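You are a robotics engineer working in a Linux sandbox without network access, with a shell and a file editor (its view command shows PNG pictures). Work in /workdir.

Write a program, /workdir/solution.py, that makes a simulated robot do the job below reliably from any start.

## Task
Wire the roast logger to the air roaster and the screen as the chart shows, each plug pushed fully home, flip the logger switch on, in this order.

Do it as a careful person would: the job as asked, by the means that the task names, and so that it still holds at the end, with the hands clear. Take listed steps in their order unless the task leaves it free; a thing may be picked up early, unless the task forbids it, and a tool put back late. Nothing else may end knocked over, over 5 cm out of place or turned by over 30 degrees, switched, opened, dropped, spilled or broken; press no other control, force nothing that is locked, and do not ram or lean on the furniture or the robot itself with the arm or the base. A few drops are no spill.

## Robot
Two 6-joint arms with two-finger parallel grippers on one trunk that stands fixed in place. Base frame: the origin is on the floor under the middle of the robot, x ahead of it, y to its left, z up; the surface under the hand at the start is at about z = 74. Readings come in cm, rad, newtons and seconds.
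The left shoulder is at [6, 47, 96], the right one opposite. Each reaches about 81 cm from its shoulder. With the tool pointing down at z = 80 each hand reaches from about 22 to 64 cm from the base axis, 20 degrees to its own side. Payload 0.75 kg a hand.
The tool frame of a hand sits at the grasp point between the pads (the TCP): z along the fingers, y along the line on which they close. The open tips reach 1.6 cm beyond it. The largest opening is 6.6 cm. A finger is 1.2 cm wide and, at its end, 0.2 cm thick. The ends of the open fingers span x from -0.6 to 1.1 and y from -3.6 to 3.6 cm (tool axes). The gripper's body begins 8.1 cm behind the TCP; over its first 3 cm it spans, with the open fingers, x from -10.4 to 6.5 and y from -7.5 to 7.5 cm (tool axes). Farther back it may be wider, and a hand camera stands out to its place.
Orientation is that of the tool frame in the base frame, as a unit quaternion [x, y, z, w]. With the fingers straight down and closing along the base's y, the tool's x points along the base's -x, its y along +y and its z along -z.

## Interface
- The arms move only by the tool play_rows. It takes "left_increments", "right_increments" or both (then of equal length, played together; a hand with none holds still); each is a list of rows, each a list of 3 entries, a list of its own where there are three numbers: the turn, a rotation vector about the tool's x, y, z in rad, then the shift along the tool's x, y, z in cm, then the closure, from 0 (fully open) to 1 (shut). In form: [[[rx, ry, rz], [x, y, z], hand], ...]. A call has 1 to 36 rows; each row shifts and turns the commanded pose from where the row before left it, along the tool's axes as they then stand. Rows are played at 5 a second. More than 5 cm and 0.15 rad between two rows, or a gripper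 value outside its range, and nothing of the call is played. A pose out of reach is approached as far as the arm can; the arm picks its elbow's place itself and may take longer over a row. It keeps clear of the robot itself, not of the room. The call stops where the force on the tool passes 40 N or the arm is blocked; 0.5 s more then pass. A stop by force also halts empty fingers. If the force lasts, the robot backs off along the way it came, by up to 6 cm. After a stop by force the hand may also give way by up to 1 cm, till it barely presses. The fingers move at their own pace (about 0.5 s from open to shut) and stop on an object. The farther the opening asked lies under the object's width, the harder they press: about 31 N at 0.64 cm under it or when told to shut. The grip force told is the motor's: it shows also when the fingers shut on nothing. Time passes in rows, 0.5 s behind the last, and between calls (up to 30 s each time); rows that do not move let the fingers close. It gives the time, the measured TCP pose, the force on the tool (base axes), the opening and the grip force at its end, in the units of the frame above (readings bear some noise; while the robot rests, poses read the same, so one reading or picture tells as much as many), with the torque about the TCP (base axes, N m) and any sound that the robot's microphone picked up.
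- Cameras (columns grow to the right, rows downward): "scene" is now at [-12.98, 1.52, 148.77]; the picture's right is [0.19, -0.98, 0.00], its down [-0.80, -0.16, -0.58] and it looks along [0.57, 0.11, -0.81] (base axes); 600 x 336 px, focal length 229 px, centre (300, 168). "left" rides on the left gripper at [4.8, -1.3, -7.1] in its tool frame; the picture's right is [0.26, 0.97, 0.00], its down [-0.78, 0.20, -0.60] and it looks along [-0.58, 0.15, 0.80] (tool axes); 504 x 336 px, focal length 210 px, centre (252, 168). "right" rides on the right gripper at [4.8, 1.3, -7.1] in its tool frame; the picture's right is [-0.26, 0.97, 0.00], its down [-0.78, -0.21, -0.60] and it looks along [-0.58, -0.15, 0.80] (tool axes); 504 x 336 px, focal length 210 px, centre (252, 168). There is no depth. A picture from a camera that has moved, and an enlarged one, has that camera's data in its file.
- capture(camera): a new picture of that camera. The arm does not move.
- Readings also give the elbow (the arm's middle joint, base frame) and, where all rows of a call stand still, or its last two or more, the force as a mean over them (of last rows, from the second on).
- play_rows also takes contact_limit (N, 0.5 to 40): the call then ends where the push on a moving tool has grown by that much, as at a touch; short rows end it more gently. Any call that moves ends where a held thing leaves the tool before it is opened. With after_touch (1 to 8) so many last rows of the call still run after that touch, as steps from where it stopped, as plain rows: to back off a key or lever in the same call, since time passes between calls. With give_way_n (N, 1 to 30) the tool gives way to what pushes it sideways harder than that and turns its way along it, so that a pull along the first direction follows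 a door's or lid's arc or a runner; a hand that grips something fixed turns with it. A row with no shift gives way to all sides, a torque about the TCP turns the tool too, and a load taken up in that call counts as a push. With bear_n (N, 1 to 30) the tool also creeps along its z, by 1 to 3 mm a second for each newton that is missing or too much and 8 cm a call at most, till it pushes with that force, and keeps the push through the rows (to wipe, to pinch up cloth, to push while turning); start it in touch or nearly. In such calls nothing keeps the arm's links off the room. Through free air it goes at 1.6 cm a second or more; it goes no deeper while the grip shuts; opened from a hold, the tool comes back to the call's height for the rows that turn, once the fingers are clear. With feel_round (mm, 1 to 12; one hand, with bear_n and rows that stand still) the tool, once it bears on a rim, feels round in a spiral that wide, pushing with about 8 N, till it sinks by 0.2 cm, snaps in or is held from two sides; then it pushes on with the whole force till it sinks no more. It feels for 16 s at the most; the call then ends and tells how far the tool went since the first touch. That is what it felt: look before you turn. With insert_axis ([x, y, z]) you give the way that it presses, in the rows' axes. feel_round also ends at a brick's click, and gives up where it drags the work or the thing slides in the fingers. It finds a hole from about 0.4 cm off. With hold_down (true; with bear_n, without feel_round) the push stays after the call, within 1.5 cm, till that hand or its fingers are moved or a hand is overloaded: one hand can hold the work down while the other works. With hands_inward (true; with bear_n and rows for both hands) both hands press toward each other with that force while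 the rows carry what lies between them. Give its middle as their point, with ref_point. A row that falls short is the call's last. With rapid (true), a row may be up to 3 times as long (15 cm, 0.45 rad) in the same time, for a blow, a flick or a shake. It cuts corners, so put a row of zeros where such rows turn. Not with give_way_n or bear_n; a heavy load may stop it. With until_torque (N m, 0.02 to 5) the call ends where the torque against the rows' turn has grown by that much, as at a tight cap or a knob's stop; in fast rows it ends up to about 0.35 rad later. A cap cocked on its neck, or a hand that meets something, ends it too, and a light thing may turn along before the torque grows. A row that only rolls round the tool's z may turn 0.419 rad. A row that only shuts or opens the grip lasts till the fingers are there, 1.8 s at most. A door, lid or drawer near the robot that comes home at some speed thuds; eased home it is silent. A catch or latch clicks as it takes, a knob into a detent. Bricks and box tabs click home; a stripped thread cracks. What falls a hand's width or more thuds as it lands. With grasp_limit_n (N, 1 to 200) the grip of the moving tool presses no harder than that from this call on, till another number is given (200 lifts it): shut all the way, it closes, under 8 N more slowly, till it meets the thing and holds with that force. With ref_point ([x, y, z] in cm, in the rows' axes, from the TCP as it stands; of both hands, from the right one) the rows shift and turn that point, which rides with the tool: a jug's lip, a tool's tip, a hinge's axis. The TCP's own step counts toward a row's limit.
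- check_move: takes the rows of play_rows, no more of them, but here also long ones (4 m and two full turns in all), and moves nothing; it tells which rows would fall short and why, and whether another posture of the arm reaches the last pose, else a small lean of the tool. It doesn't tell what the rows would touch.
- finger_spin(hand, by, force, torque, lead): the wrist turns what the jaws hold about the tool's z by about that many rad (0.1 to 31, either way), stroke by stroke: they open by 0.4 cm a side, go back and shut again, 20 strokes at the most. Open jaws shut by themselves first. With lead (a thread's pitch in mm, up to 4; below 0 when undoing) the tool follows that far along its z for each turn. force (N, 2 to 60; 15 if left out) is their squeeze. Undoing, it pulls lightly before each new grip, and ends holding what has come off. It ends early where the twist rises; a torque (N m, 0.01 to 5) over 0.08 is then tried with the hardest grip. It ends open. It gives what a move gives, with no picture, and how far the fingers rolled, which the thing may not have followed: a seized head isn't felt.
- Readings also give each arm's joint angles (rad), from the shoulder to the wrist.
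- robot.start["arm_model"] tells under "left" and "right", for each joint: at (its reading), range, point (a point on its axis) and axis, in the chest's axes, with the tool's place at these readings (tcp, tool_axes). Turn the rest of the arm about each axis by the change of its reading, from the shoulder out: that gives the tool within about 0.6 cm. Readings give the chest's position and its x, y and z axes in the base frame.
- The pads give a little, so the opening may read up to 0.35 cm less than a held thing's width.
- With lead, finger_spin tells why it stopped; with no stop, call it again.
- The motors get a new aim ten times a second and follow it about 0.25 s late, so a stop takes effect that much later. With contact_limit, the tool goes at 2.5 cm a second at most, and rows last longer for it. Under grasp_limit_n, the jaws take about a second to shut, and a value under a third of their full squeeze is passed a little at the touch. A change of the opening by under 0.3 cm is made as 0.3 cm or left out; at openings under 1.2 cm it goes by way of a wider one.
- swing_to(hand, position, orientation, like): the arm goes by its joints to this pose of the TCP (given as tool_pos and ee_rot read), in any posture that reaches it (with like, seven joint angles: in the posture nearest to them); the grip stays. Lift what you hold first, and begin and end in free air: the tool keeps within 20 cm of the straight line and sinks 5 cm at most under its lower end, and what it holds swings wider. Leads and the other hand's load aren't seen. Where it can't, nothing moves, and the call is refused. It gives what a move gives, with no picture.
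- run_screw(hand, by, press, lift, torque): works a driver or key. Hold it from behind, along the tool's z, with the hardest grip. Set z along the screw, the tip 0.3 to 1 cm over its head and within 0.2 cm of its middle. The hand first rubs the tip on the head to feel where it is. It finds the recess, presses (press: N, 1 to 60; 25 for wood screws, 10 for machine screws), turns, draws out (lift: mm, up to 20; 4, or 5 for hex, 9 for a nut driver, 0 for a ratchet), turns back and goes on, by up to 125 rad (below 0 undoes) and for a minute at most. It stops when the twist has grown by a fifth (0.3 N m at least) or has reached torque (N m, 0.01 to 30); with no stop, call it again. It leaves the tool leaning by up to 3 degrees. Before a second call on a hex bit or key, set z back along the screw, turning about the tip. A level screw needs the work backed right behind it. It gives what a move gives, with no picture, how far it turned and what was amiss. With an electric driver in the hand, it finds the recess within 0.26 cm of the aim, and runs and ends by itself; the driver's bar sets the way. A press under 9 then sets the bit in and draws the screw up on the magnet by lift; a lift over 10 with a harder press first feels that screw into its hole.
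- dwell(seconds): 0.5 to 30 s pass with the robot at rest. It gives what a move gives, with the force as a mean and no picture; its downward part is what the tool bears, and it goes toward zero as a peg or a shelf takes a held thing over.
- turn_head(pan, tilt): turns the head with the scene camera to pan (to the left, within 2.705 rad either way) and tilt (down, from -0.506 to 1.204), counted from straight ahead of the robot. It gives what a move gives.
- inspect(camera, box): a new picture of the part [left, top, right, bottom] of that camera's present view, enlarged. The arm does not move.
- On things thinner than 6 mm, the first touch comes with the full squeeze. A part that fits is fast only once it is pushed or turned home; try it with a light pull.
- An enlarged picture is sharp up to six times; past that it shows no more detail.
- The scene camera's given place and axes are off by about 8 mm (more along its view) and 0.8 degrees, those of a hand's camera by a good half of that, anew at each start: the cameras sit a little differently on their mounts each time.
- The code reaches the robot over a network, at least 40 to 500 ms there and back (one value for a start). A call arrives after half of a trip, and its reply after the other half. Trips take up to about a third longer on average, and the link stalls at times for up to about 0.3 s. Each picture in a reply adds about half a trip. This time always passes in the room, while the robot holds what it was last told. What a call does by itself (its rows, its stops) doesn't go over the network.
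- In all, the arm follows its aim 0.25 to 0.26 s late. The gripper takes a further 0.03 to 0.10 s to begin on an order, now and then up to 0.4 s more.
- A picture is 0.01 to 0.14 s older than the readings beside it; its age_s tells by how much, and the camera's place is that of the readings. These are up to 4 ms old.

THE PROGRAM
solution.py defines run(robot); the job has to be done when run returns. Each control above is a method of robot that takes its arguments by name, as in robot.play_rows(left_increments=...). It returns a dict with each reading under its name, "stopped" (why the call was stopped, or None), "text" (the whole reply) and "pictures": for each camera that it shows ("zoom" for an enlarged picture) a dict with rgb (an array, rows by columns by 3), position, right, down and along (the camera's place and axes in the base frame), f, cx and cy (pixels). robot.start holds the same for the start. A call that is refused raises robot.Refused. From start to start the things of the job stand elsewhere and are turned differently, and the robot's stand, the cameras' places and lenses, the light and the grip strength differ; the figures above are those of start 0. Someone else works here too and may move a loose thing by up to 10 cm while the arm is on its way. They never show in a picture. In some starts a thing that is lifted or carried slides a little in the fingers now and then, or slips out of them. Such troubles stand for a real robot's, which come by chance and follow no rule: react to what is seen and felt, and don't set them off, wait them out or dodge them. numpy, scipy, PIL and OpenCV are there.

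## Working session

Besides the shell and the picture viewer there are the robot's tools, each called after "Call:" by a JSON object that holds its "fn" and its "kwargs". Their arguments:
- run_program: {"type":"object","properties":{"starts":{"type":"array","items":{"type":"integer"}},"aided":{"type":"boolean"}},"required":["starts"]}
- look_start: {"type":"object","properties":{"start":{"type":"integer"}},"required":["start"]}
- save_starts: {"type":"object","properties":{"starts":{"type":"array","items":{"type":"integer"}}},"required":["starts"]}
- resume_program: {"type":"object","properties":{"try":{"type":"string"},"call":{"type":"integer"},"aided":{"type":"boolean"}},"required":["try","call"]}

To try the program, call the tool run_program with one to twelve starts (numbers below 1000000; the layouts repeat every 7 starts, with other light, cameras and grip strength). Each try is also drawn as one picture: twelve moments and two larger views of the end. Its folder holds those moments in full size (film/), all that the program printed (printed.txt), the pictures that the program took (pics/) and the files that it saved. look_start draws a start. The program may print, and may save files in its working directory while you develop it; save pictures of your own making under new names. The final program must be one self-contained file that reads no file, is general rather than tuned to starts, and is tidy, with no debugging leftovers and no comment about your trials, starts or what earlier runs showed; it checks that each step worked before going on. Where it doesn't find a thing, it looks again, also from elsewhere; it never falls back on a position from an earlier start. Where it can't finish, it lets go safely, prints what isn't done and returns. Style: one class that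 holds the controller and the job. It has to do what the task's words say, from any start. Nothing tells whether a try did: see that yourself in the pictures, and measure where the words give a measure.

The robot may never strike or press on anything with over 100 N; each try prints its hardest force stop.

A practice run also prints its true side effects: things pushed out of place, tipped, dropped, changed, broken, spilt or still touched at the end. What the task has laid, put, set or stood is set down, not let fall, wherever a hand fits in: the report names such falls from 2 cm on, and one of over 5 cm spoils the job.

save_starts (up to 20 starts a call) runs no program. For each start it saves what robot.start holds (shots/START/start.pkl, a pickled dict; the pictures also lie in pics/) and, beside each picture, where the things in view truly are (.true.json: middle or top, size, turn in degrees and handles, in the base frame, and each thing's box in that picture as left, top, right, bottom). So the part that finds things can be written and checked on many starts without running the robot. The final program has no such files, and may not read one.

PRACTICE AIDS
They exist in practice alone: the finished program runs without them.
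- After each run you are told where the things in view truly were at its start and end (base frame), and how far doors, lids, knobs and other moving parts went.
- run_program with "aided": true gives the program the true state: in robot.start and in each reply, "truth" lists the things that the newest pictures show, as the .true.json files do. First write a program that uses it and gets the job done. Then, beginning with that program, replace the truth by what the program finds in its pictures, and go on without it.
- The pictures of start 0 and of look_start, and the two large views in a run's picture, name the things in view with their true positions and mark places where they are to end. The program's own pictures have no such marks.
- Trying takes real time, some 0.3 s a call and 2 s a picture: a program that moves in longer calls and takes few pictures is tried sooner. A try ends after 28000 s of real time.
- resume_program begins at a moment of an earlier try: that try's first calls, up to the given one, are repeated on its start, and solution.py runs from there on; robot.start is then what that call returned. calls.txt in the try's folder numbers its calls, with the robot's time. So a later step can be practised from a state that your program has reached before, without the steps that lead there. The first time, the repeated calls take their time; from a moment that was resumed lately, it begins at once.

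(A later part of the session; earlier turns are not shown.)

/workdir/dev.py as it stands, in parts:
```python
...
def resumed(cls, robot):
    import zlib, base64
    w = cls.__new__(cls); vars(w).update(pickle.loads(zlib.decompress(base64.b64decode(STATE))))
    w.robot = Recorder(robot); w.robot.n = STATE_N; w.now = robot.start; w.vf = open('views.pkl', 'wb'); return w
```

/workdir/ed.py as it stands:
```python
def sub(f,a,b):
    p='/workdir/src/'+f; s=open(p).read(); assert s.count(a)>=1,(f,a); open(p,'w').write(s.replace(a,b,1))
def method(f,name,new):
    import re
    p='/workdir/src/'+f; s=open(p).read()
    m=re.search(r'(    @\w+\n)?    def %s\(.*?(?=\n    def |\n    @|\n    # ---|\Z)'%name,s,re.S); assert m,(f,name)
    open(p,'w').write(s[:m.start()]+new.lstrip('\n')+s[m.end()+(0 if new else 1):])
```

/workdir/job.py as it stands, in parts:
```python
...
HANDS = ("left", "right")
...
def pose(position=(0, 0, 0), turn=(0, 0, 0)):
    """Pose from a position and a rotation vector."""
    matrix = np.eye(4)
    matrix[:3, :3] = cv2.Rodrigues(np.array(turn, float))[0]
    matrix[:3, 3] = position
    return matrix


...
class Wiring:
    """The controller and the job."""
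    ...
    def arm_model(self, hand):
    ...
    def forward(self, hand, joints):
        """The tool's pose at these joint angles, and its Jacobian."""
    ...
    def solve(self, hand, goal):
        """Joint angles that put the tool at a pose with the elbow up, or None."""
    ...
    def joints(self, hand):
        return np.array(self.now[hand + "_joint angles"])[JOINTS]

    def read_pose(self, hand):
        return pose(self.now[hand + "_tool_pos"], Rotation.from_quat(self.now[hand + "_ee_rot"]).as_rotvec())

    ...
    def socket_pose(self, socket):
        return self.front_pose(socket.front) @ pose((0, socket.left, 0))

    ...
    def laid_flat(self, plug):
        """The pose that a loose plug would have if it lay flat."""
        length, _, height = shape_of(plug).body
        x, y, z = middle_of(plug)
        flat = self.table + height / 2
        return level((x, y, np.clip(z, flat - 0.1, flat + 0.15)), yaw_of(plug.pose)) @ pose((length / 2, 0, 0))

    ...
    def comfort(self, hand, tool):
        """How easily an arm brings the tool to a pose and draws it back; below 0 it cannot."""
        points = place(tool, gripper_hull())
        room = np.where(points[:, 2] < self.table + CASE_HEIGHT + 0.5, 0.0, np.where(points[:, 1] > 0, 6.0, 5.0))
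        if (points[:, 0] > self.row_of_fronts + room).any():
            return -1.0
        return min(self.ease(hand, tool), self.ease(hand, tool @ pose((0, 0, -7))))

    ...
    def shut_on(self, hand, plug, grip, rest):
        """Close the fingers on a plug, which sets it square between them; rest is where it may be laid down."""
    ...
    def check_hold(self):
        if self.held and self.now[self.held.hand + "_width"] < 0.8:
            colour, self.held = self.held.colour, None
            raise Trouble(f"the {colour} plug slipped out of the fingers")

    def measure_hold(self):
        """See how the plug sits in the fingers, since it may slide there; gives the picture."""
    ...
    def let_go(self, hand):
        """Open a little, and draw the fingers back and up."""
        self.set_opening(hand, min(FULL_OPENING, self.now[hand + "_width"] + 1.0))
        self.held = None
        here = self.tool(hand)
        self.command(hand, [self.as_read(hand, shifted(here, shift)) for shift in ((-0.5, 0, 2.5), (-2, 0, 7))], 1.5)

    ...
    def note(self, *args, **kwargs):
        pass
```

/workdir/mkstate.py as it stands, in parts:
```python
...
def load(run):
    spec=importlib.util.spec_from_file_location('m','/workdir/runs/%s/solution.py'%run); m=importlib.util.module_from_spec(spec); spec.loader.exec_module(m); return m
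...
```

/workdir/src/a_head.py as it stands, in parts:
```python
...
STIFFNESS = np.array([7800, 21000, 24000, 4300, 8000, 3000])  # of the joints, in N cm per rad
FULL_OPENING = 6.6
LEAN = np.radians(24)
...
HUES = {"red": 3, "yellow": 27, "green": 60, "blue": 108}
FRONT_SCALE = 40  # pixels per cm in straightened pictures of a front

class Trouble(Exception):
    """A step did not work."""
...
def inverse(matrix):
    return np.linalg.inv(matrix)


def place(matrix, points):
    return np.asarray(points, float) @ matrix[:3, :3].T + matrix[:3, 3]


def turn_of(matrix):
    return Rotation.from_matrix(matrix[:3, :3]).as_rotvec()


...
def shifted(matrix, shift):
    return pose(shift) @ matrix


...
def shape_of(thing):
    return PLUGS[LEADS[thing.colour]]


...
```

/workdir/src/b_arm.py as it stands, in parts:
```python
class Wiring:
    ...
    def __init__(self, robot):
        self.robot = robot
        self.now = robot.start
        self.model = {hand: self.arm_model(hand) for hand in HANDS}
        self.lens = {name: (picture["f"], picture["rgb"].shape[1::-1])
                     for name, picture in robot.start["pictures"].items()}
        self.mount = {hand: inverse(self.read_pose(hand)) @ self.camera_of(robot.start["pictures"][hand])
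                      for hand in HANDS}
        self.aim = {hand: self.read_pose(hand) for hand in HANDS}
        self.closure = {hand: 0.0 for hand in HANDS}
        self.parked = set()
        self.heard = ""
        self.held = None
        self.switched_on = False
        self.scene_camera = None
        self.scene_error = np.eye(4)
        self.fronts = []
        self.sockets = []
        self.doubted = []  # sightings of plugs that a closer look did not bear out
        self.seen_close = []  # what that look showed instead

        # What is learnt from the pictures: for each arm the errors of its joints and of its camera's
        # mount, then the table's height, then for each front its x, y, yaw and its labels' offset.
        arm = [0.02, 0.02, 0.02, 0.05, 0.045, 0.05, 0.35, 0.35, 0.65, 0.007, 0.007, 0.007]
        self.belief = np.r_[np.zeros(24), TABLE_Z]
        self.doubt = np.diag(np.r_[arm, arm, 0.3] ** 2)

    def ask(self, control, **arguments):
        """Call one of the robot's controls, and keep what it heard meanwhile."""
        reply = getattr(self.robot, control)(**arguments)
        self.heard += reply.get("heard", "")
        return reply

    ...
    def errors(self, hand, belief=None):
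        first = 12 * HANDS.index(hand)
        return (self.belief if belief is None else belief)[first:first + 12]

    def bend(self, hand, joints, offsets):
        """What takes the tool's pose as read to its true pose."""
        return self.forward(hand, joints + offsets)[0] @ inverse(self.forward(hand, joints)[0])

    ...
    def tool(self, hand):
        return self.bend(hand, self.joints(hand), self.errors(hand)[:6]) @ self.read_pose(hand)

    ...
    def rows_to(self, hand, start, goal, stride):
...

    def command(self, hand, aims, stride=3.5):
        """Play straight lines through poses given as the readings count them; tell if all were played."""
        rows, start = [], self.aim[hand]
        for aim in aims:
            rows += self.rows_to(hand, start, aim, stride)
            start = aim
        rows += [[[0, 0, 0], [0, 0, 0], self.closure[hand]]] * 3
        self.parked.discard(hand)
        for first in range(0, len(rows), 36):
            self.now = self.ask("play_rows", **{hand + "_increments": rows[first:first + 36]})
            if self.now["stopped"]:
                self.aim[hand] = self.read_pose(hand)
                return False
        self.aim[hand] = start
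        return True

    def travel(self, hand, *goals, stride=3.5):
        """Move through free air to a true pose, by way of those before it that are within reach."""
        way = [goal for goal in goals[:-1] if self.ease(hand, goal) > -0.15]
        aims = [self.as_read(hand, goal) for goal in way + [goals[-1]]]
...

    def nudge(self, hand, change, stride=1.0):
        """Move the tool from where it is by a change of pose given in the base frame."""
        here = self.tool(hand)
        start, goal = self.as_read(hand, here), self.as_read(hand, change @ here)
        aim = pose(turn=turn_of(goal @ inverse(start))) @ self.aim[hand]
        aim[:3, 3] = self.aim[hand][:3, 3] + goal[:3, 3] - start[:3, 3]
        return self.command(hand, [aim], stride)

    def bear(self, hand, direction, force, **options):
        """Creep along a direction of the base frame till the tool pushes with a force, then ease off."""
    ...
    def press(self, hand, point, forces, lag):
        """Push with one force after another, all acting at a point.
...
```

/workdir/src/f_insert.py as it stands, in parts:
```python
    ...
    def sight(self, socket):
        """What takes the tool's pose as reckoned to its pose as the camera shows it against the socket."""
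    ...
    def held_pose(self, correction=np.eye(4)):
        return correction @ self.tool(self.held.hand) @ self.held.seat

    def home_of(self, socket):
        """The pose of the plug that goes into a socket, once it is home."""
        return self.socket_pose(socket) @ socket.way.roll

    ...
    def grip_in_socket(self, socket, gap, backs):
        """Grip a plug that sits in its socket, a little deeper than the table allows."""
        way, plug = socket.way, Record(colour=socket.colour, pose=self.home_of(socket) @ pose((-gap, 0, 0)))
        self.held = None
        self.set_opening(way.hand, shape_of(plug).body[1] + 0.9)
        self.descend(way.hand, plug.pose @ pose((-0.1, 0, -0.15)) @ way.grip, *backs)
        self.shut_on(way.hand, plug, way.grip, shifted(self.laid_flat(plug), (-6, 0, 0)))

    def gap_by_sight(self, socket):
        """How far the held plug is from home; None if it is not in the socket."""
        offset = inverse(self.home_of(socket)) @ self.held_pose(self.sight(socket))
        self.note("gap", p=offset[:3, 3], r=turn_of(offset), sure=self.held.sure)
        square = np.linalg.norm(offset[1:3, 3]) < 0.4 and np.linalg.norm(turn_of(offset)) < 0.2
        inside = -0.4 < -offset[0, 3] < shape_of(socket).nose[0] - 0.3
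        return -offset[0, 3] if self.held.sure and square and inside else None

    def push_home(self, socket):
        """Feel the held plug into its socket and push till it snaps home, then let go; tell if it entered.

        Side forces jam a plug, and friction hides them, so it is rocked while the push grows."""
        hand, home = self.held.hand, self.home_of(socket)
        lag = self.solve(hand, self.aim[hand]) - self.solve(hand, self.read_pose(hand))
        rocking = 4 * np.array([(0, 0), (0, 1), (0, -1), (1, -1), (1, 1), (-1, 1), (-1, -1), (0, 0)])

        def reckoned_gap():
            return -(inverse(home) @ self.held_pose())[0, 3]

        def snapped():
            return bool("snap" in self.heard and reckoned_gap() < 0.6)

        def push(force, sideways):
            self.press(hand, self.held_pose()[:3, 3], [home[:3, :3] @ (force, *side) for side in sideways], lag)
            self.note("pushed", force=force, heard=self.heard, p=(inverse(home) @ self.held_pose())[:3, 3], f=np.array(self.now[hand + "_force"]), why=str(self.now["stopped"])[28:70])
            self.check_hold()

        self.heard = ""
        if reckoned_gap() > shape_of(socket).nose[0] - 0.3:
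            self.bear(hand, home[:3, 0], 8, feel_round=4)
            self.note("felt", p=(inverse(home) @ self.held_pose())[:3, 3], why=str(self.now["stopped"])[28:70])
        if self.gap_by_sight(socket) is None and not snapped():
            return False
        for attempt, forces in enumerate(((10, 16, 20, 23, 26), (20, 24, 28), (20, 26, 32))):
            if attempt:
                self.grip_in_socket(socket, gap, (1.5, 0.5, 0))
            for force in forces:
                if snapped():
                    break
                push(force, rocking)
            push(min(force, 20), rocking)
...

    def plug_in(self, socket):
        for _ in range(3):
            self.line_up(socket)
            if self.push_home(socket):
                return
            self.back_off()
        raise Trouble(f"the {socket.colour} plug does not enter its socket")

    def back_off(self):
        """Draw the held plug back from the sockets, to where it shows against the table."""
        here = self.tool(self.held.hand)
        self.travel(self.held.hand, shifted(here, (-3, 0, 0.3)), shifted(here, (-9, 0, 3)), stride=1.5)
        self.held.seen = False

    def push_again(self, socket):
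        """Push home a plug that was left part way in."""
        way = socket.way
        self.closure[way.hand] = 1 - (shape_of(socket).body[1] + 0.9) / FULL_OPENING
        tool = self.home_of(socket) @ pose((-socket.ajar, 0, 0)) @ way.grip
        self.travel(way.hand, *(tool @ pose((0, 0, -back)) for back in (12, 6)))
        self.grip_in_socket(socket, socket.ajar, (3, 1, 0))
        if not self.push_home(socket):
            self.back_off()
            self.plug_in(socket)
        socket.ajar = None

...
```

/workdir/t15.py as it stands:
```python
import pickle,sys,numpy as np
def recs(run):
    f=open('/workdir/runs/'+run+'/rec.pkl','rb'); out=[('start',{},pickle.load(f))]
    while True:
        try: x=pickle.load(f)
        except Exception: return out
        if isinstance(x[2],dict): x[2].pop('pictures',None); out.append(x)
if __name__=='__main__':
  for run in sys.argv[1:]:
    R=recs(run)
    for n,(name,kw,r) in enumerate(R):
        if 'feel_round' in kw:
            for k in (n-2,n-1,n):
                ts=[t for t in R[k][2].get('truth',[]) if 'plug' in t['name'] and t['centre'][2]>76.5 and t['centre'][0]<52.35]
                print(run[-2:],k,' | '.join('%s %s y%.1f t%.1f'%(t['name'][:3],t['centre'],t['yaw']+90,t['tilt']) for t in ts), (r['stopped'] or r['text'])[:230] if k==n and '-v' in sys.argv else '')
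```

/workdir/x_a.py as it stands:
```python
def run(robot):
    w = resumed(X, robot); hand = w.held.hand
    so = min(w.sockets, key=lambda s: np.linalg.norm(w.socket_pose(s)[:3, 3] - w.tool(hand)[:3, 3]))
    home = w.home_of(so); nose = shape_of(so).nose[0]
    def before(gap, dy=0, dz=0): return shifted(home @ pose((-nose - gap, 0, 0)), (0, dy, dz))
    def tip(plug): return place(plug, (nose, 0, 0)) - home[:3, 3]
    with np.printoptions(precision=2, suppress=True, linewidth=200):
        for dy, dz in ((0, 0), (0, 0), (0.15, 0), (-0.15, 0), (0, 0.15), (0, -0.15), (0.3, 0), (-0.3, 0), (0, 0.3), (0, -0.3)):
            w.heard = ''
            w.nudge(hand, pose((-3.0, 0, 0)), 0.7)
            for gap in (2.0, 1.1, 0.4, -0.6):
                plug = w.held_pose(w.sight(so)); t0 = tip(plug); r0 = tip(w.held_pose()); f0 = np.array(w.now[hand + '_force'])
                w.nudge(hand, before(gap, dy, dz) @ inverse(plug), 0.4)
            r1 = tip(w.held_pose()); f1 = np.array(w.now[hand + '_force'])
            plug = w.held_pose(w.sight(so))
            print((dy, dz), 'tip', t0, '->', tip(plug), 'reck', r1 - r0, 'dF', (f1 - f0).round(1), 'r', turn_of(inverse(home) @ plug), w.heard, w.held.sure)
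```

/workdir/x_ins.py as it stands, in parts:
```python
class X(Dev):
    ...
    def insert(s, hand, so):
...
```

```bash
cd /workdir && cat replay.py && cat > t21.py <<'EOF'
import sys,pickle,numpy as np
from t15 import recs
from job import *
def series(run):
    R=recs(run); start=R[0][2]
    w=Wiring.__new__(Wiring); w.now=start; w.model={h:w.arm_model(h) for h in HANDS}
    aim={h:w.read_pose(h) for h in HANDS}; out=[]; prev={h:w.solve(h,aim[h]) for h in HANDS}
    for n,(name,kw,r) in enumerate(R[1:],1):
        if name!='play_rows': continue
        w.now=r
        for h in HANDS:
            rows=kw.get(h+'_increments')
            if not rows: continue
            a0=w.solve(h,aim[h])
            for t,s,c in rows: aim[h]=aim[h]@pose(s,t)
            if r['stopped'] or 'bear_n' in kw: aim[h]=w.read_pose(h)
            q=w.solve(h,w.read_pose(h)); a=w.solve(h,aim[h])
            if q is not None and a is not None and prev[h] is not None and a0 is not None and not r['stopped'] and 'bear_n' not in kw:
                out.append(dict(n=n,h=h,q=q,dq=q-prev[h],da=a-a0,lag=a-q,F=np.array(r[h+'_force']),T=np.array(r[h+'_torque']),p=w.read_pose(h)[:3,3],w=r[h+'_width'],rows=len(rows)))
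            prev[h]=q
    return out
if __name__=='__main__':
    a,b=map(int,sys.argv[2].split('-'))
    with np.printoptions(precision=0,suppress=True,linewidth=200,formatter={'float':lambda x:'%4.0f'%x}):
        for d in series(sys.argv[1]):
            if a<=d['n']<=b: print(d['n'],d['h'][0],'da',1000*d['da'],'dq',1000*d['dq'],'lag',1000*d['lag'])
EOF
python3 t21.py 022_start17 128-150
```

```text
import pickle, cv2, numpy as np, sys
sys.path.insert(0,'/workdir')
np.set_printoptions(precision=3,suppress=True,linewidth=220)
class Done(BaseException): pass
def calls(d):
    f=open(d+'/rec.pkl','rb'); start=pickle.load(f); out=[]
    while True:
        try: out.append(pickle.load(f))
        except (EOFError,pickle.UnpicklingError): return start,out
def decode(r):
    r=dict(r)
    if r.get('pictures'): r['pictures']={k:dict(p,rgb=cv2.imdecode(p['rgb'],1)) for k,p in r['pictures'].items()}
    return r
class Replay:
    class Refused(Exception): pass
    def __init__(s,d,stop=None): s.start,s.c=calls(d); s.n=0; s.i=0; s.stop=stop
    def __getattr__(s,name):
        def call(**kw):
            if s.i>=len(s.c) or s.n==s.stop or s.c[s.i][0]!=name: raise Done((s.i,name,s.c[s.i][0] if s.i<len(s.c) else None))
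            r=s.c[s.i][2]; s.i+=1
            if isinstance(r,str): raise s.Refused(r)
            s.n+=1; return decode(r)
        return call
133 l da [ 820 1014 -325 -950 -820 1610] dq [ 832 1017 -339 -974 -804 1635] lag [  -4    8  -14   16   -5  -16]
135 l da [ -57  119  -80  -41  -68    3] dq [ -55  119  -81  -42  -67   12] lag [  -6    8  -13   16   -5  -25]
136 l da [ -21   45  -31  -20  -19   -1] dq [ -22   46  -31  -23  -22   -1] lag [  -5    7  -12   19   -1  -25]
137 l da [   0    0    0    0    0    0] dq [  -0    0   -1    1    0   -1] lag [  -5    6  -11   18   -2  -23]
139 l da [ -11   26  -15  -15  -12    7] dq [ -12   22  -11  -17  -12    4] lag [  -4   10  -15   20   -1  -20]
140 l da [  -8   26  -21   -5   -7    5] dq [  -5   29  -27   -4   -6    7] lag [  -7    7  -10   19   -2  -23]
141 l da [   0    0    0    0    0    0] dq [  -2    1   -4    7   -1  -11] lag [  -5    6   -5   12   -1  -12]
142 l da [  82 -212  133   88   91  -47] dq [  71 -190  126   81   90  -36] lag [   6  -17    2   20   -0  -23]
144 l da [  69  355 -596  192  172 -262] dq [  75  328 -575  201  174 -272] lag [  -0    9  -19   11   -2  -12]
146 l da [ -20   36  -73   29    7  -54] dq [ -15   40  -78   23    9  -46] lag [  -5    5  -14   17   -4  -20]
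148 l da [ -20   17  -38   20    6  -40] dq [ -20   17  -37   14    1  -37] lag [  -6    5  -15   22    0  -23]
150 l da [ -11   16  -34   16   11  -26] dq [ -12   13  -33   25   10  -38] lag [  -4    8  -16   13    1  -10]
```

```bash
cd /workdir && cat > t22.py <<'EOF'
from t21 import *
for run in sys.argv[1:]:
    S=series(run)
    for h in HANDS:
        print(run,h)
        for j in range(6):
            s=''
            for lo,hi in ((-9,-0.1),(-0.1,-0.02),(-0.02,-0.006),(0.006,0.02),(0.02,0.1),(0.1,9)):
                v=np.array([d['lag'][j] for d in S if d['h']==h and lo<d['dq'][j]<hi and d['p'][0]>38 and d['p'][2]<86])*1000
                s+=' | %3d %5.1f±%4.1f'%(len(v),np.median(v),1.48*np.median(np.abs(v-np.median(v)))) if len(v) else ' |              '
            print(j,s)
EOF
python3 t22.py 022_start17 022_start15; python3 - <<'EOF'
import sys; sys.path.insert(0,'/workdir')
from t15 import recs
R=recs('022_start17'); print(R[140][2]['text']); print(R[151][2]['text'])
EOF
```

```text
022_start17 left
0  |   5  -2.0± 1.7 |  13  -4.8± 1.4 |  35  -4.4± 2.1 |   2   7.5± 0.7 |  15   4.5± 2.8 |  15   1.8± 5.4
1  |  18 -16.0± 8.5 |   1 -23.0± 0.0 |               |  20   8.5± 9.1 |  42   7.2± 3.1 |  26   9.2± 3.8
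2  |  20 -11.9± 7.2 |  43 -12.7± 4.8 |  19  -6.9± 6.1 |               |   4   5.1± 3.9 |  17   1.9± 5.6
3  |  12   3.3±21.9 |  19   6.4±10.8 |  18 -11.6±23.4 |  20  -0.8±16.6 |  23   4.4±18.3 |   8   5.1± 7.4
4  |  15   1.6± 7.9 |  20   0.3± 6.7 |  24  -3.7±10.0 |  21   0.6± 9.0 |  21   3.9± 5.5 |  10  -1.1± 3.6
5  |   9  -8.1±11.5 |  27  -1.7±14.0 |  24  -2.9±10.7 |  12  -0.0±10.5 |  14   3.8±13.3 |  17   1.5± 8.2
022_start17 right
0  |   5  -4.4± 1.8 |   4  -7.5± 0.8 |  11  -6.5± 3.5 |   1   6.7± 0.0 |   3   3.0± 1.8 |   5  -3.2± 4.1
1  |   7 -16.2±12.9 |   1 -14.6± 0.0 |               |   5   3.6± 2.7 |  14   3.2± 4.6 |   5   3.3± 5.2
2  |   5  -3.8± 6.4 |  12  -5.5±11.5 |   5  -7.4± 4.5 |   1  16.0± 0.0 |   3  -1.3± 1.4 |   6   7.7± 7.3
3  |   5  -8.2± 6.6 |   2  -5.0±11.0 |   4  -6.9± 5.1 |   6  -1.5± 4.9 |   5  -4.3± 3.2 |   3 -12.7± 8.2
4  |   8  -1.1± 3.1 |   7  -6.2± 3.2 |   4  -4.5± 4.5 |  11  -2.8± 9.9 |   2   3.6± 0.0 |   4  -1.6± 3.0
5  |   7   0.4± 6.5 |   4  -1.8± 1.0 |   4   0.9± 3.7 |   6  10.9± 4.4 |   1   6.3± 0.0 |   5   8.5± 1.3
022_start15 left
0  |   7  -4.0± 2.7 |  10  -4.3± 3.8 |  34  -6.2± 3.0 |   5   5.7± 1.3 |  12   4.0± 4.0 |  13  -0.7± 5.7
1  |  17 -14.2± 5.2 |   1 -21.1± 0.0 |               |  11   6.4± 2.9 |  43   8.8± 3.0 |  24   7.8± 3.8
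2  |  18  -6.2± 7.7 |  41  -7.9± 5.2 |  21  -8.8± 7.4 |   3 -10.6±11.8 |   8   7.1± 8.2 |  13  -2.0± 7.3
3  |  13   3.3±12.7 |  18   2.9±11.4 |  19  -1.1±18.3 |  18   2.4±15.3 |  28   2.4± 8.6 |   6   4.8± 8.5
4  |  13  -2.1± 5.5 |  16   0.4± 6.3 |  23  -4.1± 5.8 |  22  -0.1± 8.5 |  13   2.6± 8.3 |  15  -1.2± 8.3
5  |  10  -6.2± 8.2 |  29  -1.4± 8.5 |  23  -2.2±11.9 |  23   2.3± 5.8 |  10   3.2±12.1 |  15  -0.3±11.5
022_start15 right
0  |   7  -3.5± 4.1 |   5  -4.7± 0.4 |  16  -4.1± 2.3 |   5   7.0± 0.9 |   3   5.5± 0.9 |   5   1.0± 4.8
1  |  10 -14.6± 5.4 |   4 -17.0± 5.4 |               |  10   5.1± 9.3 |  18   8.1± 5.5 |  10   7.8± 7.3
2  |   7  -8.0± 5.4 |  20  -5.9± 8.6 |  10  -2.8±11.8 |               |   7   3.9± 4.6 |   8   4.4± 3.5
3  |   6  -2.4± 7.3 |   6   3.8±11.8 |   6 -17.6±16.0 |  11  -2.1±11.7 |   9  -2.9± 5.8 |   6  -9.9±12.3
4  |  12   1.6± 4.1 |   6  -1.9±10.7 |   9   1.6± 3.6 |  13  -2.0± 8.2 |   8   1.7± 4.6 |   5   2.2± 7.4
5  |   9  -2.7±11.8 |  12   4.7±14.2 |  11  -0.9± 4.2 |  10   2.5± 8.3 |   2   4.8± 8.3 |   6   4.4± 4.2
time_s: 249.4
left_tool_pos: [47.78, 12.03, 75.97]
left_ee_rot: [0.033, 0.943, 0.024, 0.331]
left_force: [-6.2, 5.6, 3.4]
left_mean force: [-5.69, 5.81, 3.54]
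left_torque: [-0.09, -0.01, -0.05]
left_width: 3.47
left_gripper_force: 0.0
left_joint angles: [0.88, 0.777, 0.0, 1.604, -1.082, 0.599, 1.686]
left_elbow: [22.1, 27.49, 113.21]
right_tool_pos: [28.31, -44.24, 103.87]
right_ee_rot: [-0.028, 1.0, -0.008, 0.012]
right_force: [0.1, -1.0, 0.3]
right_mean force: [0.0, -0.1, 0.07]
right_torque: [0.02, 0.01, 0.01]
right_width: 6.6
right_gripper_force: 0.1
right_joint angles: [0.14, -0.456, 0.0, 2.084, -0.017, 1.494, 0.084]
right_elbow: [-1.8, -48.1, 125.59]
left joints allow a turn about the tool's z of: [4.712, -1.396]
chest position: [-0.0, -0.0, 96.01]
chest axes: [[1.0, 0.0, 0.0], [0.0, 1.0, 0.0], [0.0, 0.0, 1.0]]
head pan, tilt: [0.002, 0.78]
time_s: 270.4
left_tool_pos: [50.55, 0.67, 79.23]
left_ee_rot: [0.068, 0.949, 0.04, 0.307]
left_force: [-0.2, -0.8, 0.7]
left_mean force: [-14.25, 10.71, 4.39]
left_torque: [-0.04, -0.12, 0.01]
left_width: 2.39
left_gripper_force: 32.7
left_joint angles: [0.962, 1.061, 0.0, 0.853, -0.651, 0.976, 1.124]
left_elbow: [22.61, 23.11, 105.41]
right_tool_pos: [28.31, -44.24, 103.87]
right_ee_rot: [-0.028, 1.0, -0.008, 0.012]
right_force: [0.1, -0.3, -0.4]
right_mean force: [-0.08, 0.02, -0.01]
right_torque: [0.02, -0.02, 0.02]
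right_width: 6.6
right_gripper_force: 0.0
right_joint angles: [0.14, -0.456, 0.0, 2.084, -0.017, 1.494, 0.084]
right_elbow: [-1.8, -48.1, 125.59]
left joints allow a turn about the tool's z of: [4.189, -1.92]
the left tool went since the first touch: [0.15, -0.04, -0.41]
chest position: [-0.0, -0.0, 96.01]
chest axes: [[1.0, 0.0, 0.0001], [0.0, 1.0, 0.0], [-0.0001, 0.0, 1.0]]
head pan, tilt: [0.002, 0.78]
stops so far: 1, the hardest at 40 N
stopped in row 10 (left hand): the force on the tool passed its limit at 40 N (the readings are from after the stop); the commanded pose is now the measured one
```

```bash
cd /workdir && cat > t22.py <<'EOF'
from t21 import *
import t21
def torques(run):
    R=recs(run); w=Wiring.__new__(Wiring); w.now=R[0][2]; w.model={h:w.arm_model(h) for h in HANDS}
    S=series(run)
    for d in S:
        r=R[d['n']][2]; h=d['h']; w.now=r
        J=w.forward(h,w.joints(h))[1]; F=np.array(r.get(h+'_mean force',r[h+'_force']))
        d['tau']=-J.T@np.r_[F,100*d['T']]
    return S
if __name__=='__main__':
  for run in sys.argv[1:]:
    S=torques(run)
    for h in HANDS:
        print(run,h)
        for j in range(6):
            s=''
            for lo,hi in ((-9,-0.1),(-0.1,-0.02),(-0.02,-0.006),(0.006,0.02),(0.02,0.1),(0.1,9)):
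                v=np.array([d['tau'][j] for d in S if d['h']==h and lo<d['dq'][j]<hi and d['p'][0]>38 and d['p'][2]<86])
                s+=' | %3d %5.0f±%3.0f'%(len(v),np.median(v),1.48*np.median(np.abs(v-np.median(v)))) if len(v) else ' |              '
            print(j,s)
EOF
python3 t22.py 022_start17 022_start15 022_start18 | head -35
```

```text
022_start17 left
0  |   5    13± 42 |  13    45± 56 |  35    39± 52 |   2   -53± 49 |  15   -18± 66 |  15    31± 51
1  |  18   -53± 86 |   1   -67±  0 |               |  20   -38± 46 |  42   -30± 41 |  26   -30± 41
2  |  20  -260± 37 |  43  -256± 34 |  19  -224± 59 |               |   4   252± 68 |  17   134±167
3  |  12   -19± 17 |  19   -10± 16 |  18   -16± 17 |  20   -24± 13 |  23   -27± 13 |   8   -11± 26
4  |  15  -106± 38 |  20  -106± 27 |  24  -147± 75 |  21  -203± 48 |  21  -122±127 |  10  -135±176
5  |   9    -4±  3 |  27    -4±  2 |  24    -4±  3 |  12     3±  4 |  14     2±  3 |  17     3±  4
022_start17 right
0  |   5   -14± 52 |   4    49± 30 |  11    36± 17 |   1  -114±  0 |   3     4± 12 |   5    74± 22
1  |   7   -72± 70 |   1   -71±  0 |               |   5   -78± 57 |  14   -75± 19 |   5   -74± 28
2  |   5  -274± 27 |  12  -299± 20 |   5  -265± 97 |   1   144±  0 |   3   -64± 45 |   6   131±108
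3  |   5   -20±  3 |   2   -30±  4 |   4   -16± 13 |   6   -30±  5 |   5   -27±  4 |   3    -1±  1
4  |   8  -159± 76 |   7  -190± 72 |   4  -183± 45 |  11  -205± 37 |   2    48±399 |   4    36± 89
5  |   7    -6±  3 |   4    -6±  4 |   4    -1±  1 |   6     3±  2 |   1     5±  0 |   5     5±  4
022_start15 left
0  |   7     5±  7 |  10    40± 30 |  34    13± 35 |   5   -18± 11 |  12     5± 43 |  13    18± 31
1  |  17   -68± 66 |   1   -68±  0 |               |  11   -17± 20 |  43     2± 32 |  24   -19± 27
2  |  18  -235± 61 |  41  -207± 41 |  21  -212± 89 |   3  -248±142 |   8   197± 65 |  13    25±193
3  |  13   -17± 15 |  18   -14± 14 |  19   -18± 38 |  18   -26± 11 |  28   -22± 18 |   6   -14± 19
4  |  13  -101± 28 |  16   -88± 20 |  23   -99± 70 |  22  -141± 59 |  13   -92±177 |  15  -112±156
5  |  10    -5±  1 |  29    -3±  5 |  23    -4±  3 |  23     1±  6 |  10     4±  2 |  15     1±  4
022_start15 right
0  |   7   -13± 62 |   5    52± 13 |  16    31± 31 |   5   -34± 28 |   3    -3±  4 |   5    30± 47
1  |  10   -55± 37 |   4   -28± 39 |               |  10   -34± 37 |  18   -30± 49 |  10   -16± 25
2  |   7  -199± 26 |  20  -242± 52 |  10  -229± 43 |               |   7   232± 76 |   8    32±256
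3  |   6   -14± 16 |   6   -24± 31 |   6   -41± 31 |  11   -25± 16 |   9   -23±  8 |   6    -6±  5
4  |  12  -117± 96 |   6  -136± 67 |   9   -78± 72 |  13  -143± 75 |   8   -23±262 |   5   116±107
5  |   9    -6±  2 |  12    -7±  2 |  11    -5±  4 |  10     2±  9 |   2    -3± 21 |   6     4±  2
022_start18 left
0  |   3     1±  6 |   4     0± 11 |  20     6± 23 |   1     7±  0 |   7   -25± 20 |   8    32± 34
1  |   7   -44± 86 |   2   -43± 42 |               |   9   -21± 21 |  20     8± 48 |  14   -11± 47
2  |   9  -217± 98 |  18  -216± 37 |  11  -218± 96 |   1    18±  0 |   3   223± 92 |   7   -74±170
3  |   8   -13± 17 |  11   -13± 22 |  13   -21± 21 |   9   -33± 16 |  12   -20±  9 |   6   -11±  7
4  |  10   -74± 65 |  12   -88± 14 |   9  -115± 88 |  14  -118± 38 |   3    19±153 |   9  -114±147
5  |   7    -6±  1 |  15    -5±  3 |   6    -8±  2 |   9   -10± 15 |  10     3±  3 |   8     3±  3
```

```bash
cd /workdir && cat > t23.py <<'EOF'
import sys,pickle,numpy as np
from t15 import recs
from job import *
def paths(run):
    R=recs(run); w=Wiring.__new__(Wiring); w.now=R[0][2]
    if 'arm_model' not in w.now: w.now=recs('022_start17')[0][2]
    w.model={h:w.arm_model(h) for h in HANDS}; w.now=R[0][2]
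    aim={h:w.read_pose(h) for h in HANDS}; out=[]; prev={h:w.solve(h,aim[h]) for h in HANDS}
    for n,(name,kw,r) in enumerate(R[1:],1):
        if name!='play_rows': continue
        w.now=r
        for h in HANDS:
            rows=kw.get(h+'_increments')
            if not rows: continue
            P=[w.solve(h,aim[h])]
            for t,s,c in rows:
                aim[h]=aim[h]@pose(s,t)
                if np.any(t) or np.any(s): P.append(w.solve(h,aim[h]))
            bad=bool(r['stopped'] or 'bear_n' in kw)
            if bad: aim[h]=w.read_pose(h)
            q=w.solve(h,w.read_pose(h)); bad|=any(p is None for p in P) or q is None or prev[h] is None
            out.append(dict(n=n,h=h,bad=bad,P=None if bad else np.array(P),dq=None if bad else q-prev[h],J=None if bad else w.forward(h,q)[1],x=w.read_pose(h)[0,3],rows=len(P)-1,clo=rows[-1][2]))
            prev[h]=q
    return out
import os
if not os.path.exists('paths.pkl'): pickle.dump({r:paths(r) for r in ['022_start15','022_start17','022_start18','020_start14','023_start17']},open('paths.pkl','wb'))
D=pickle.load(open('paths.pkl','rb'))
def errs(S,b):
    s={h:np.zeros(6) for h in HANDS}; E=[]
    for d in S:
        h=d['h']
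        if d['bad']: s[h]=np.zeros(6); continue
        s0=s[h].copy()
        for da in np.diff(d['P'],axis=0): s[h]=np.clip(s[h]+da,-b,b)
        da=d['P'][-1]-d['P'][0]
        if 1<=d['rows']<=6 and np.abs(da).max()<0.2 and d['x']<50.2: e=d['dq']-(da-(s[h]-s0)); E.append(np.r_[e*1000,(d['J']@e)[:3]])
    return np.array(E)
np.set_printoptions(precision=2,suppress=True,linewidth=200)
for run,S in D.items():
    print(run,len(errs(S,np.zeros(6))))
    for b in (0,2,4,6,8,10,12,14): print('  ',b,np.abs(errs(S,np.full(6,b/1000))).mean(axis=0)[:6])
    for b in (np.zeros(6),np.array([5,11,7,0,2,4])/1000): print('   cart',np.sqrt((errs(S,b)**2).mean(axis=0))[6:],np.median(np.abs(errs(S,b)),axis=0)[6:])
EOF
python3 t23.py
```

```text
022_start15 108
   0 [2.45 4.2  4.76 5.02 3.99 6.45]
   2 [2.11 3.79 4.57 5.11 3.84 6.06]
   4 [1.79 3.39 4.56 5.35 3.91 5.79]
   6 [1.88 3.02 4.66 5.76 4.32 5.71]
   8 [2.21 2.69 4.78 6.19 4.81 5.82]
   10 [2.61 2.42 5.08 6.58 5.49 6.17]
   12 [3.02 2.37 5.38 6.92 6.21 6.54]
   14 [3.44 2.52 5.64 7.26 6.93 6.91]
   cart [0.15 0.21 0.43] [0.08 0.08 0.06]
   cart [0.12 0.15 0.16] [0.07 0.07 0.06]
022_start17 106
   0 [2.55 4.37 4.49 4.98 4.52 5.65]
   2 [2.13 3.97 4.18 4.77 4.38 5.35]
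   4 [1.82 3.59 4.06 5.01 4.56 5.4 ]
   6 [1.85 3.22 4.1  5.38 4.93 5.78]
   8 [2.26 2.84 4.29 5.69 5.41 6.22]
   10 [2.78 2.46 4.74 6.03 6.05 6.63]
   12 [3.31 2.16 5.19 6.41 6.74 7.  ]
   14 [3.82 2.28 5.64 6.8  7.53 7.31]
   cart [0.17 0.18 0.43] [0.07 0.09 0.05]
   cart [0.1  0.14 0.18] [0.06 0.09 0.05]
022_start18 78
   0 [2.6  6.21 4.34 5.09 4.26 5.37]
   2 [2.16 5.69 4.15 4.91 4.01 5.08]
   4 [1.91 5.23 4.16 5.21 4.33 5.17]
   6 [2.17 4.73 4.26 5.56 4.79 5.52]
   8 [2.65 4.17 4.48 5.94 5.44 5.9 ]
   10 [3.18 3.62 4.72 6.22 6.24 6.19]
   12 [3.72 3.35 5.07 6.5  6.97 6.47]
   14 [4.33 3.37 5.48 6.81 7.82 6.75]
   cart [0.13 0.22 0.54] [0.06 0.11 0.1 ]
   cart [0.13 0.14 0.24] [0.06 0.09 0.09]
020_start14 92
   0 [2.27 3.83 4.03 5.63 4.88 6.96]
   2 [1.9  3.48 3.87 5.37 4.75 6.37]
   4 [1.64 3.13 3.79 5.45 4.95 6.07]
   6 [1.96 2.79 3.92 5.66 5.43 5.99]
   8 [2.33 2.44 4.23 6.   6.1  6.18]
   10 [2.72 2.09 4.63 6.3  6.73 6.64]
   12 [3.1  1.86 5.02 6.63 7.4  7.11]
   14 [3.43 2.09 5.33 6.88 8.15 7.59]
   cart [0.12 0.14 0.33] [0.06 0.07 0.06]
   cart [0.11 0.12 0.13] [0.05 0.06 0.06]
023_start17 40
   0 [ 7.8  16.67 11.47  3.44  4.21  6.61]
   2 [ 5.85 14.72  9.52  3.83  3.87  4.89]
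   4 [ 3.9  12.77  7.62  5.36  4.65  3.96]
   6 [ 2.17 10.82  5.91  7.01  5.85  4.56]
   8 [2.16 8.9  4.68 8.67 7.17 5.93]
   10 [ 3.12  6.98  4.39 10.35  8.42  7.71]
   12 [ 4.97  5.03  5.09 12.13  9.68  9.66]
   14 [ 6.9   3.24  6.67 13.61 10.69 11.61]
   cart [0.5  0.46 0.89] [0.27 0.32 0.72]
   cart [0.21 0.17 0.36] [0.09 0.09 0.24]
```

```bash
cd /workdir && cp -r src src_022 && cat > /tmp/e.py <<'EOF'
from ed import *
sub('a_head.py','FULL_OPENING = 6.6','SLACK = np.array([4.5, 12, 6.5, 0.5, 2.5, 4]) / 1000  # how far friction lets each joint trail its aim\nFULL_OPENING = 6.6')
sub('b_arm.py','''        self.closure = {hand: 0.0 for hand in HANDS}
''','''        self.trail = {hand: np.zeros(6) for hand in HANDS}
        self.closure = {hand: 0.0 for hand in HANDS}
''')
method('b_arm.py','command','''    def command(self, hand, aims, stride=3.5):
        """Play straight lines through poses given as the readings count them; tell if all were played."""
        rows, start = [], self.aim[hand]
        for aim in aims:
            rows += self.rows_to(hand, start, aim, stride)
            before, after = self.solve(hand, start), self.solve(hand, aim)
            if before is not None and after is not None:
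                self.trail[hand] = np.clip(self.trail[hand] + after - before, -SLACK, SLACK)
            start = aim
        rows += [[[0, 0, 0], [0, 0, 0], self.closure[hand]]] * 3
        self.parked.discard(hand)
        for first in range(0, len(rows), 36):
            self.now = self.ask("play_rows", **{hand + "_increments": rows[first:first + 36]})
            if self.now["stopped"]:
                self.aim[hand], self.trail[hand] = self.read_pose(hand), np.zeros(6)
                return False
        self.aim[hand] = start
        return True
''')
method('b_arm.py','nudge','''    def nudge(self, hand, change, stride=1.0):
        """Move the tool from where it is by a change of pose given in the base frame.

        A joint that turns back does not follow till its slack is taken up, so that comes first."""
        here = self.tool(hand)
        start, goal, aim = (self.joints_for(hand, tool) for tool in (here, change @ here, self.aim[hand]))
        slack = np.clip(self.trail[hand] + 6 * (goal - start), -SLACK, SLACK) - self.trail[hand]
        return self.command(hand, [self.bend(hand, aim, step) @ self.aim[hand] for step in (slack, slack + goal - start)], stride)
''')
method('b_arm.py','as_read','''    def joints_for(self, hand, goal):
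        joints = self.solve(hand, goal)
        if joints is None:
            raise Trouble(f"the {hand} hand cannot reach {goal[:3, 3].round(1)}")
        return joints

    def as_read(self, hand, goal):
        """What the readings show when the tool is truly at this pose."""
        return self.bend(hand, self.joints_for(hand, goal), -self.errors(hand)[:6]) @ goal
''')
EOF
cat ed.py; python3 /tmp/e.py 2>&1 || PYTHONPATH=/workdir python3 /tmp/e.py
sed -i 's/w = resumed(X, robot); hand = w.held.hand/w = resumed(X, robot); hand = w.held.hand; w.trail = {h: np.zeros(6) for h in HANDS}/; s/pose((-3.0, 0, 0)), 0.7/pose((-2.5, 0, 0)), 0.7/; s/for gap in (2.0, 1.1, 0.4, -0.6)/for gap in (1.1, 0.4, -0.7)/' x_a.py; ./build.sh state.py x_cls.py x_a.py; grep -c SLACK solution.py
```

```text
def sub(f,a,b):
    p='/workdir/src/'+f; s=open(p).read(); assert s.count(a)>=1,(f,a); open(p,'w').write(s.replace(a,b,1))
def method(f,name,new):
    import re
    p='/workdir/src/'+f; s=open(p).read()
    m=re.search(r'(    @\w+\n)?    def %s\(.*?(?=\n    def |\n    @|\n    # ---|\Z)'%name,s,re.S); assert m,(f,name)
    open(p,'w').write(s[:m.start()]+new.lstrip('\n')+s[m.end()+(0 if new else 1):])
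3
```

Call:
{"fn": "resume_program", "kwargs": {"try": "022_start17", "call": 150}}

```text
start 17: the program ran to its end; ended at 374 s after 80 calls; force stops 0; side effects: log red lead b is still touched; picture: runs/024_start17/film.png
truly, at the start (base frame, cm): green lead middle [29.5, 33.6, 74.3]; green plug middle [44.4, 38.6, 74.6], turned -90.0 degrees; green plug middle [44.4, 28.6, 74.6], turned -90.0 degrees; yellow lead middle [30.1, 6.2, 74.4]; yellow plug middle [45.8, 7.4, 74.6], turned -101.0 degrees; yellow plug middle [43.1, -2.3, 74.6], turned -107.0 degrees; red lead middle [34.0, 17.2, 74.4]; red plug middle [49.1, 22.9, 74.6], turned -87.0 degrees; red plug middle [48.5, 13.2, 74.6], turned -91.0 degrees; black lead middle [34.2, -8.7, 74.3]; black plug middle [46.4, -8.6, 74.7], turned -114.0 degrees; black plug middle [42.4, -17.8, 74.7], turned -114.0 degrees; blue lead middle [34.7, -26.4, 74.3]; blue plug middle [47.5, -28.9, 74.7], turned -124.0 degrees; blue plug middle [41.9, -37.2, 74.7], turned -124.0 degrees; logger switch middle [58.0, -12.3, 82.6], turned to 8.0 degrees (shut 8.0, open -8.0)
truly, at the end (base frame, cm): green lead middle [34.3, 33.4, 75.1]; green plug middle [44.4, 28.6, 74.6], turned -87.0 degrees; yellow lead middle [30.2, 6.6, 74.3]; yellow plug middle [45.8, 7.4, 74.6], turned -101.0 degrees; yellow plug middle [43.1, -2.3, 74.6], turned -107.0 degrees; red lead middle [37.9, 13.2, 75.8]; red plug middle [52.5, 24.0, 78.2], turned -90.0 degrees; red plug middle [51.0, 1.1, 77.9], turned -90.0 degrees; black lead middle [34.2, -8.9, 74.3]; black plug middle [46.5, -8.6, 74.7], turned -113.0 degrees; black plug middle [42.4, -17.8, 74.7], turned -114.0 degrees; blue lead middle [34.7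, -26.4, 74.3]; blue plug middle [47.5, -28.9, 74.7], turned -124.0 degrees; blue plug middle [41.9, -37.2, 74.7], turned -124.0 degrees; logger switch middle [58.0, -12.3, 82.6], turned to 8.0 degrees (shut 8.0, open -8.0); wiring chart middle [82.4, -1.6, 91.3], turned -89.0 degrees
truly, parts that move: logger switch turns from 8 (shut) to -8 (open) degrees: 8 at the start, 8 to 8 on the way, 8 at the end
(0, 0) tip [-0.41 -0.07 -0.05] -> [ 0.44 -0.01 -0.07] reck [ 0.85  0.06 -0.03] dF [-1.8  2.   2.1] r [ 0. -0.  0.]  True
(0, 0) tip [-0.43 -0.    0.11] -> [ 0.47 -0.04 -0.07] reck [ 0.9  -0.01 -0.18] dF [-3.6  1.9  2.8] r [0.   0.01 0.  ]  True
(0.15, 0) tip [-0.36  0.18  0.33] -> [ 0.46 -0.01 -0.08] reck [ 0.8  -0.21 -0.42] dF [-2.   2.   0.8] r [ 0.    0.01 -0.  ]  True
(-0.15, 0) tip [-0.37 -0.   -0.  ] -> [ 0.13 -0.52 -0.13] reck [ 0.49 -0.51 -0.16] dF [-4.1  1.5  0.8] r [-0.  0. -0.]  True
(0, 0.15) tip [-0.4   0.07  0.49] -> [ 0.12 -0.4  -0.05] reck [ 0.53 -0.46 -0.53] dF [-4.2  3.2  0.3] r [ 0.    0.01 -0.  ]  True
(0, -0.15) tip [-0.42  0.13 -0.05] -> [ 0.52 -0.02 -0.08] reck [ 0.93 -0.15 -0.04] dF [-4.5  2.9  1.7] r [0.01 0.   0.  ]  True
(0.3, 0) tip [-0.44  0.38  0.27] -> [ 0.41  0.02 -0.1 ] reck [ 0.85 -0.35 -0.37] dF [-0.9  1.1 -1.2] r [-0. -0. -0.]  True
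(-0.3, 0) tip [-0.39 -0.35  0.01] -> [ 0.1  -0.58 -0.18] reck [ 0.5  -0.19 -0.19] dF [-5.1  2.7  1. ] r [-0.    0.01 -0.  ]  True
(0, 0.3) tip [-0.33 -0.02  0.63] -> [ 0.12 -0.4   0.26] reck [ 0.45 -0.37 -0.38] dF [-3.5  0.2  1.4] r [-0.  0. -0.]  True
(0, -0.3) tip [-0.39 -0.04 -0.39] -> [ 0.11 -0.42 -0.46] reck [ 0.51 -0.36 -0.07] dF [-4.6  1.   1.7] r [-0.    0.01 -0.01]  True
```

```bash
cd /workdir && cat > /tmp/e.py <<'EOF'
from ed import *
sub('a_head.py','FRONT_SCALE = 40','ROCKING = np.array([(0, 0), (0, 1), (0, -1), (1, -1), (1, 1), (-1, 1), (-1, -1), (0, 0)])  # to the left and up\nFRONT_SCALE = 40')
method('b_arm.py','nudge','''    def slack_for(self, hand, change):
        """How far each joint turns for a change of the tool's pose, and the slack it has to take up first."""
        here = self.tool(hand)
        turns = self.joints_for(hand, change @ here) - self.joints_for(hand, here)
        return turns, np.clip(self.trail[hand] + 6 * turns, -SLACK, SLACK) - self.trail[hand]

    def nudge(self, hand, change, stride=1.0):
        """Move the tool from where it is by a change of pose given in the base frame."""
        turns, slack = self.slack_for(hand, change)
        aim = self.joints_for(hand, self.aim[hand])
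        return self.command(hand, [self.bend(hand, aim, step) @ self.aim[hand] for step in (slack, slack + turns)], stride)

    def lag(self, hand, direction):
        """By how much the joints' aims lead them while the tool, now free, moves along a direction."""
        lead = self.joints_for(hand, self.aim[hand]) - self.joints_for(hand, self.read_pose(hand))
        return lead + self.slack_for(hand, pose(direction))[1]
''')
method('f_insert.py','line_up','''    def carry_to(self, socket):
        """Bring the held plug in front of its socket."""
        hand, mouth = self.held.hand, self.home_of(socket) @ pose((-shape_of(socket).nose[0], 0, 0))
        self.measure_hold()
        askew = np.linalg.norm(turn_of(self.held.seat @ self.held.grip)) > 0.45
        if askew or not self.held.sure or self.comfort(hand, self.home_of(socket) @ inverse(self.held.seat)) < -0.15:
            raise Trouble(f"the {socket.colour} plug sits askew in the fingers")
        self.travel(hand, *(shifted(mouth @ pose((-gap, 0, 0)), (0, 0, up)) @ inverse(self.held.seat)
                            for gap, up in ((7, 3.5), (6, 0.5), (2.8, 0))))

    def enter(self, socket, aside):
        """Steer the held plug's tip into the socket by sight, with a light push; tell if it went in."""
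        hand, home, nose = self.held.hand, self.home_of(socket), shape_of(socket).nose[0]
        mouth = shifted(home @ pose((-nose, 0, 0)), (0, *aside))
        for gap in (1.4, 0.7, 0.35, 0.25, 0.15, -0.6):
            plug = self.held_pose(self.sight(socket))
            tip = place(inverse(mouth) @ plug, (nose, 0, 0)) - (nose, 0, 0)
            self.note("line", tip=tip, r=turn_of(inverse(home) @ plug))
            if gap < 0.3 and np.linalg.norm(tip[1:]) < 0.1:
                gap = -0.6
            self.held.lag = self.lag(hand, home[:3, 0])
            moved = self.nudge(hand, mouth @ pose((-gap, 0, 0)) @ inverse(plug), 0.4)
            self.check_hold()
            if not moved:
                raise Trouble(f"the {hand} hand was stopped in front of the socket")
            if gap < 0:
                break
        self.note("entered", p=(inverse(home) @ self.held_pose())[:3, 3])
        self.heard = ""
        self.push(socket, 7, 1.5 * ROCKING)
        return self.snapped(socket) or self.gap_by_sight(socket) is not None
''')
method('f_insert.py','gap_by_sight','''    def gap_by_sight(self, socket):
        """How far the held plug is from home; None if it is not in the socket."""
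        offset = inverse(self.home_of(socket)) @ self.held_pose(self.sight(socket))
        nose = shape_of(socket).nose[0]
        tip = place(offset, (nose, 0, 0))
        self.note("gap", p=offset[:3, 3], tip=tip, r=turn_of(offset), sure=self.held.sure)
        square = np.linalg.norm(tip[1:]) < 0.3 and np.linalg.norm(turn_of(offset)[1:]) < 0.13
        return -offset[0, 3] if square and 0.4 < tip[0] < nose + 0.4 else None

    def snapped(self, socket):
        return bool("snap" in self.heard and (inverse(self.home_of(socket)) @ self.held_pose())[0, 3] > -0.6)

    def push(self, socket, force, sideways):
        """Push the held plug toward its home, with one side force after another."""
        hand, home = self.held.hand, self.home_of(socket)
        self.press(hand, self.held_pose()[:3, 3], [home[:3, :3] @ (force, *side) for side in sideways], self.held.lag)
        self.note("pushed", force=force, heard=self.heard, p=(inverse(home) @ self.held_pose())[:3, 3], f=np.array(self.now[hand + "_force"]), why=str(self.now["stopped"])[28:70])
        self.check_hold()
''')
method('f_insert.py','push_home','''    def push_home(self, socket):
        """Push the held plug on till it snaps home, then let go; tell if it stayed in the socket.

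        Side forces jam a plug, and friction hides them, so it is rocked while the push grows."""
        hand = self.held.hand
        for attempt, forces in enumerate(((11, 16, 20, 23, 26), (20, 24, 28), (20, 26, 32))):
            if attempt:
                self.grip_in_socket(socket, gap, (1.5, 0.5, 0))
            for force in forces:
                if self.snapped(socket):
                    break
                self.push(socket, force, min(4, force / 4) * ROCKING)
            self.push(socket, min(force, 20), min(4, force / 4) * ROCKING)
            self.push(socket, 0, [(0, 0)])
            if self.snapped(socket):
                break
            gap = self.gap_by_sight(socket)
            if gap is None or gap > 0.8:
                return False
        socket.done = self.snapped(socket) or bool(gap < 0.08)
        self.let_go(hand)
        if not socket.done:
            raise Trouble(f"the {socket.colour} plug does not go home")
        return True
''')
method('f_insert.py','plug_in','''    def plug_in(self, socket):
        """Put the held plug in its socket; where its tip meets the rim, try a little aside."""
        self.carry_to(socket)
        for aside in ((0, -0.04), (0, -0.04), (0, -0.16), (0.12, -0.04), (-0.12, -0.04), (0, 0.08)):
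            if self.enter(socket, aside) and self.push_home(socket):
                return
            self.back_off()
            self.carry_to(socket)
        raise Trouble(f"the {socket.colour} plug does not enter its socket")
''')
sub('f_insert.py','''        self.shut_on(way.hand, plug, way.grip, shifted(self.laid_flat(plug), (-6, 0, 0)))
''','''        lag = self.lag(way.hand, plug.pose[:3, 0])
        self.shut_on(way.hand, plug, way.grip, shifted(self.laid_flat(plug), (-9, 0, 0)))
        self.held.lag = lag
''')
sub('f_insert.py','''        if not self.push_home(socket):
            self.back_off()''','''        self.heard = ""
        if not self.push_home(socket):
            self.back_off()''')
EOF
PYTHONPATH=/workdir python3 /tmp/e.py
cat > x_a.py <<'EOF'
def run(robot):
    w = resumed(X, robot); hand = w.held.hand; w.trail = {h: np.zeros(6) for h in HANDS}
    so = min(w.sockets, key=lambda s: np.linalg.norm(w.socket_pose(s)[:3, 3] - w.tool(hand)[:3, 3]))
    w.back_off(); w.plug_in(so)
EOF
./build.sh state.py x_cls.py x_a.py
```

```text
(no output)
```

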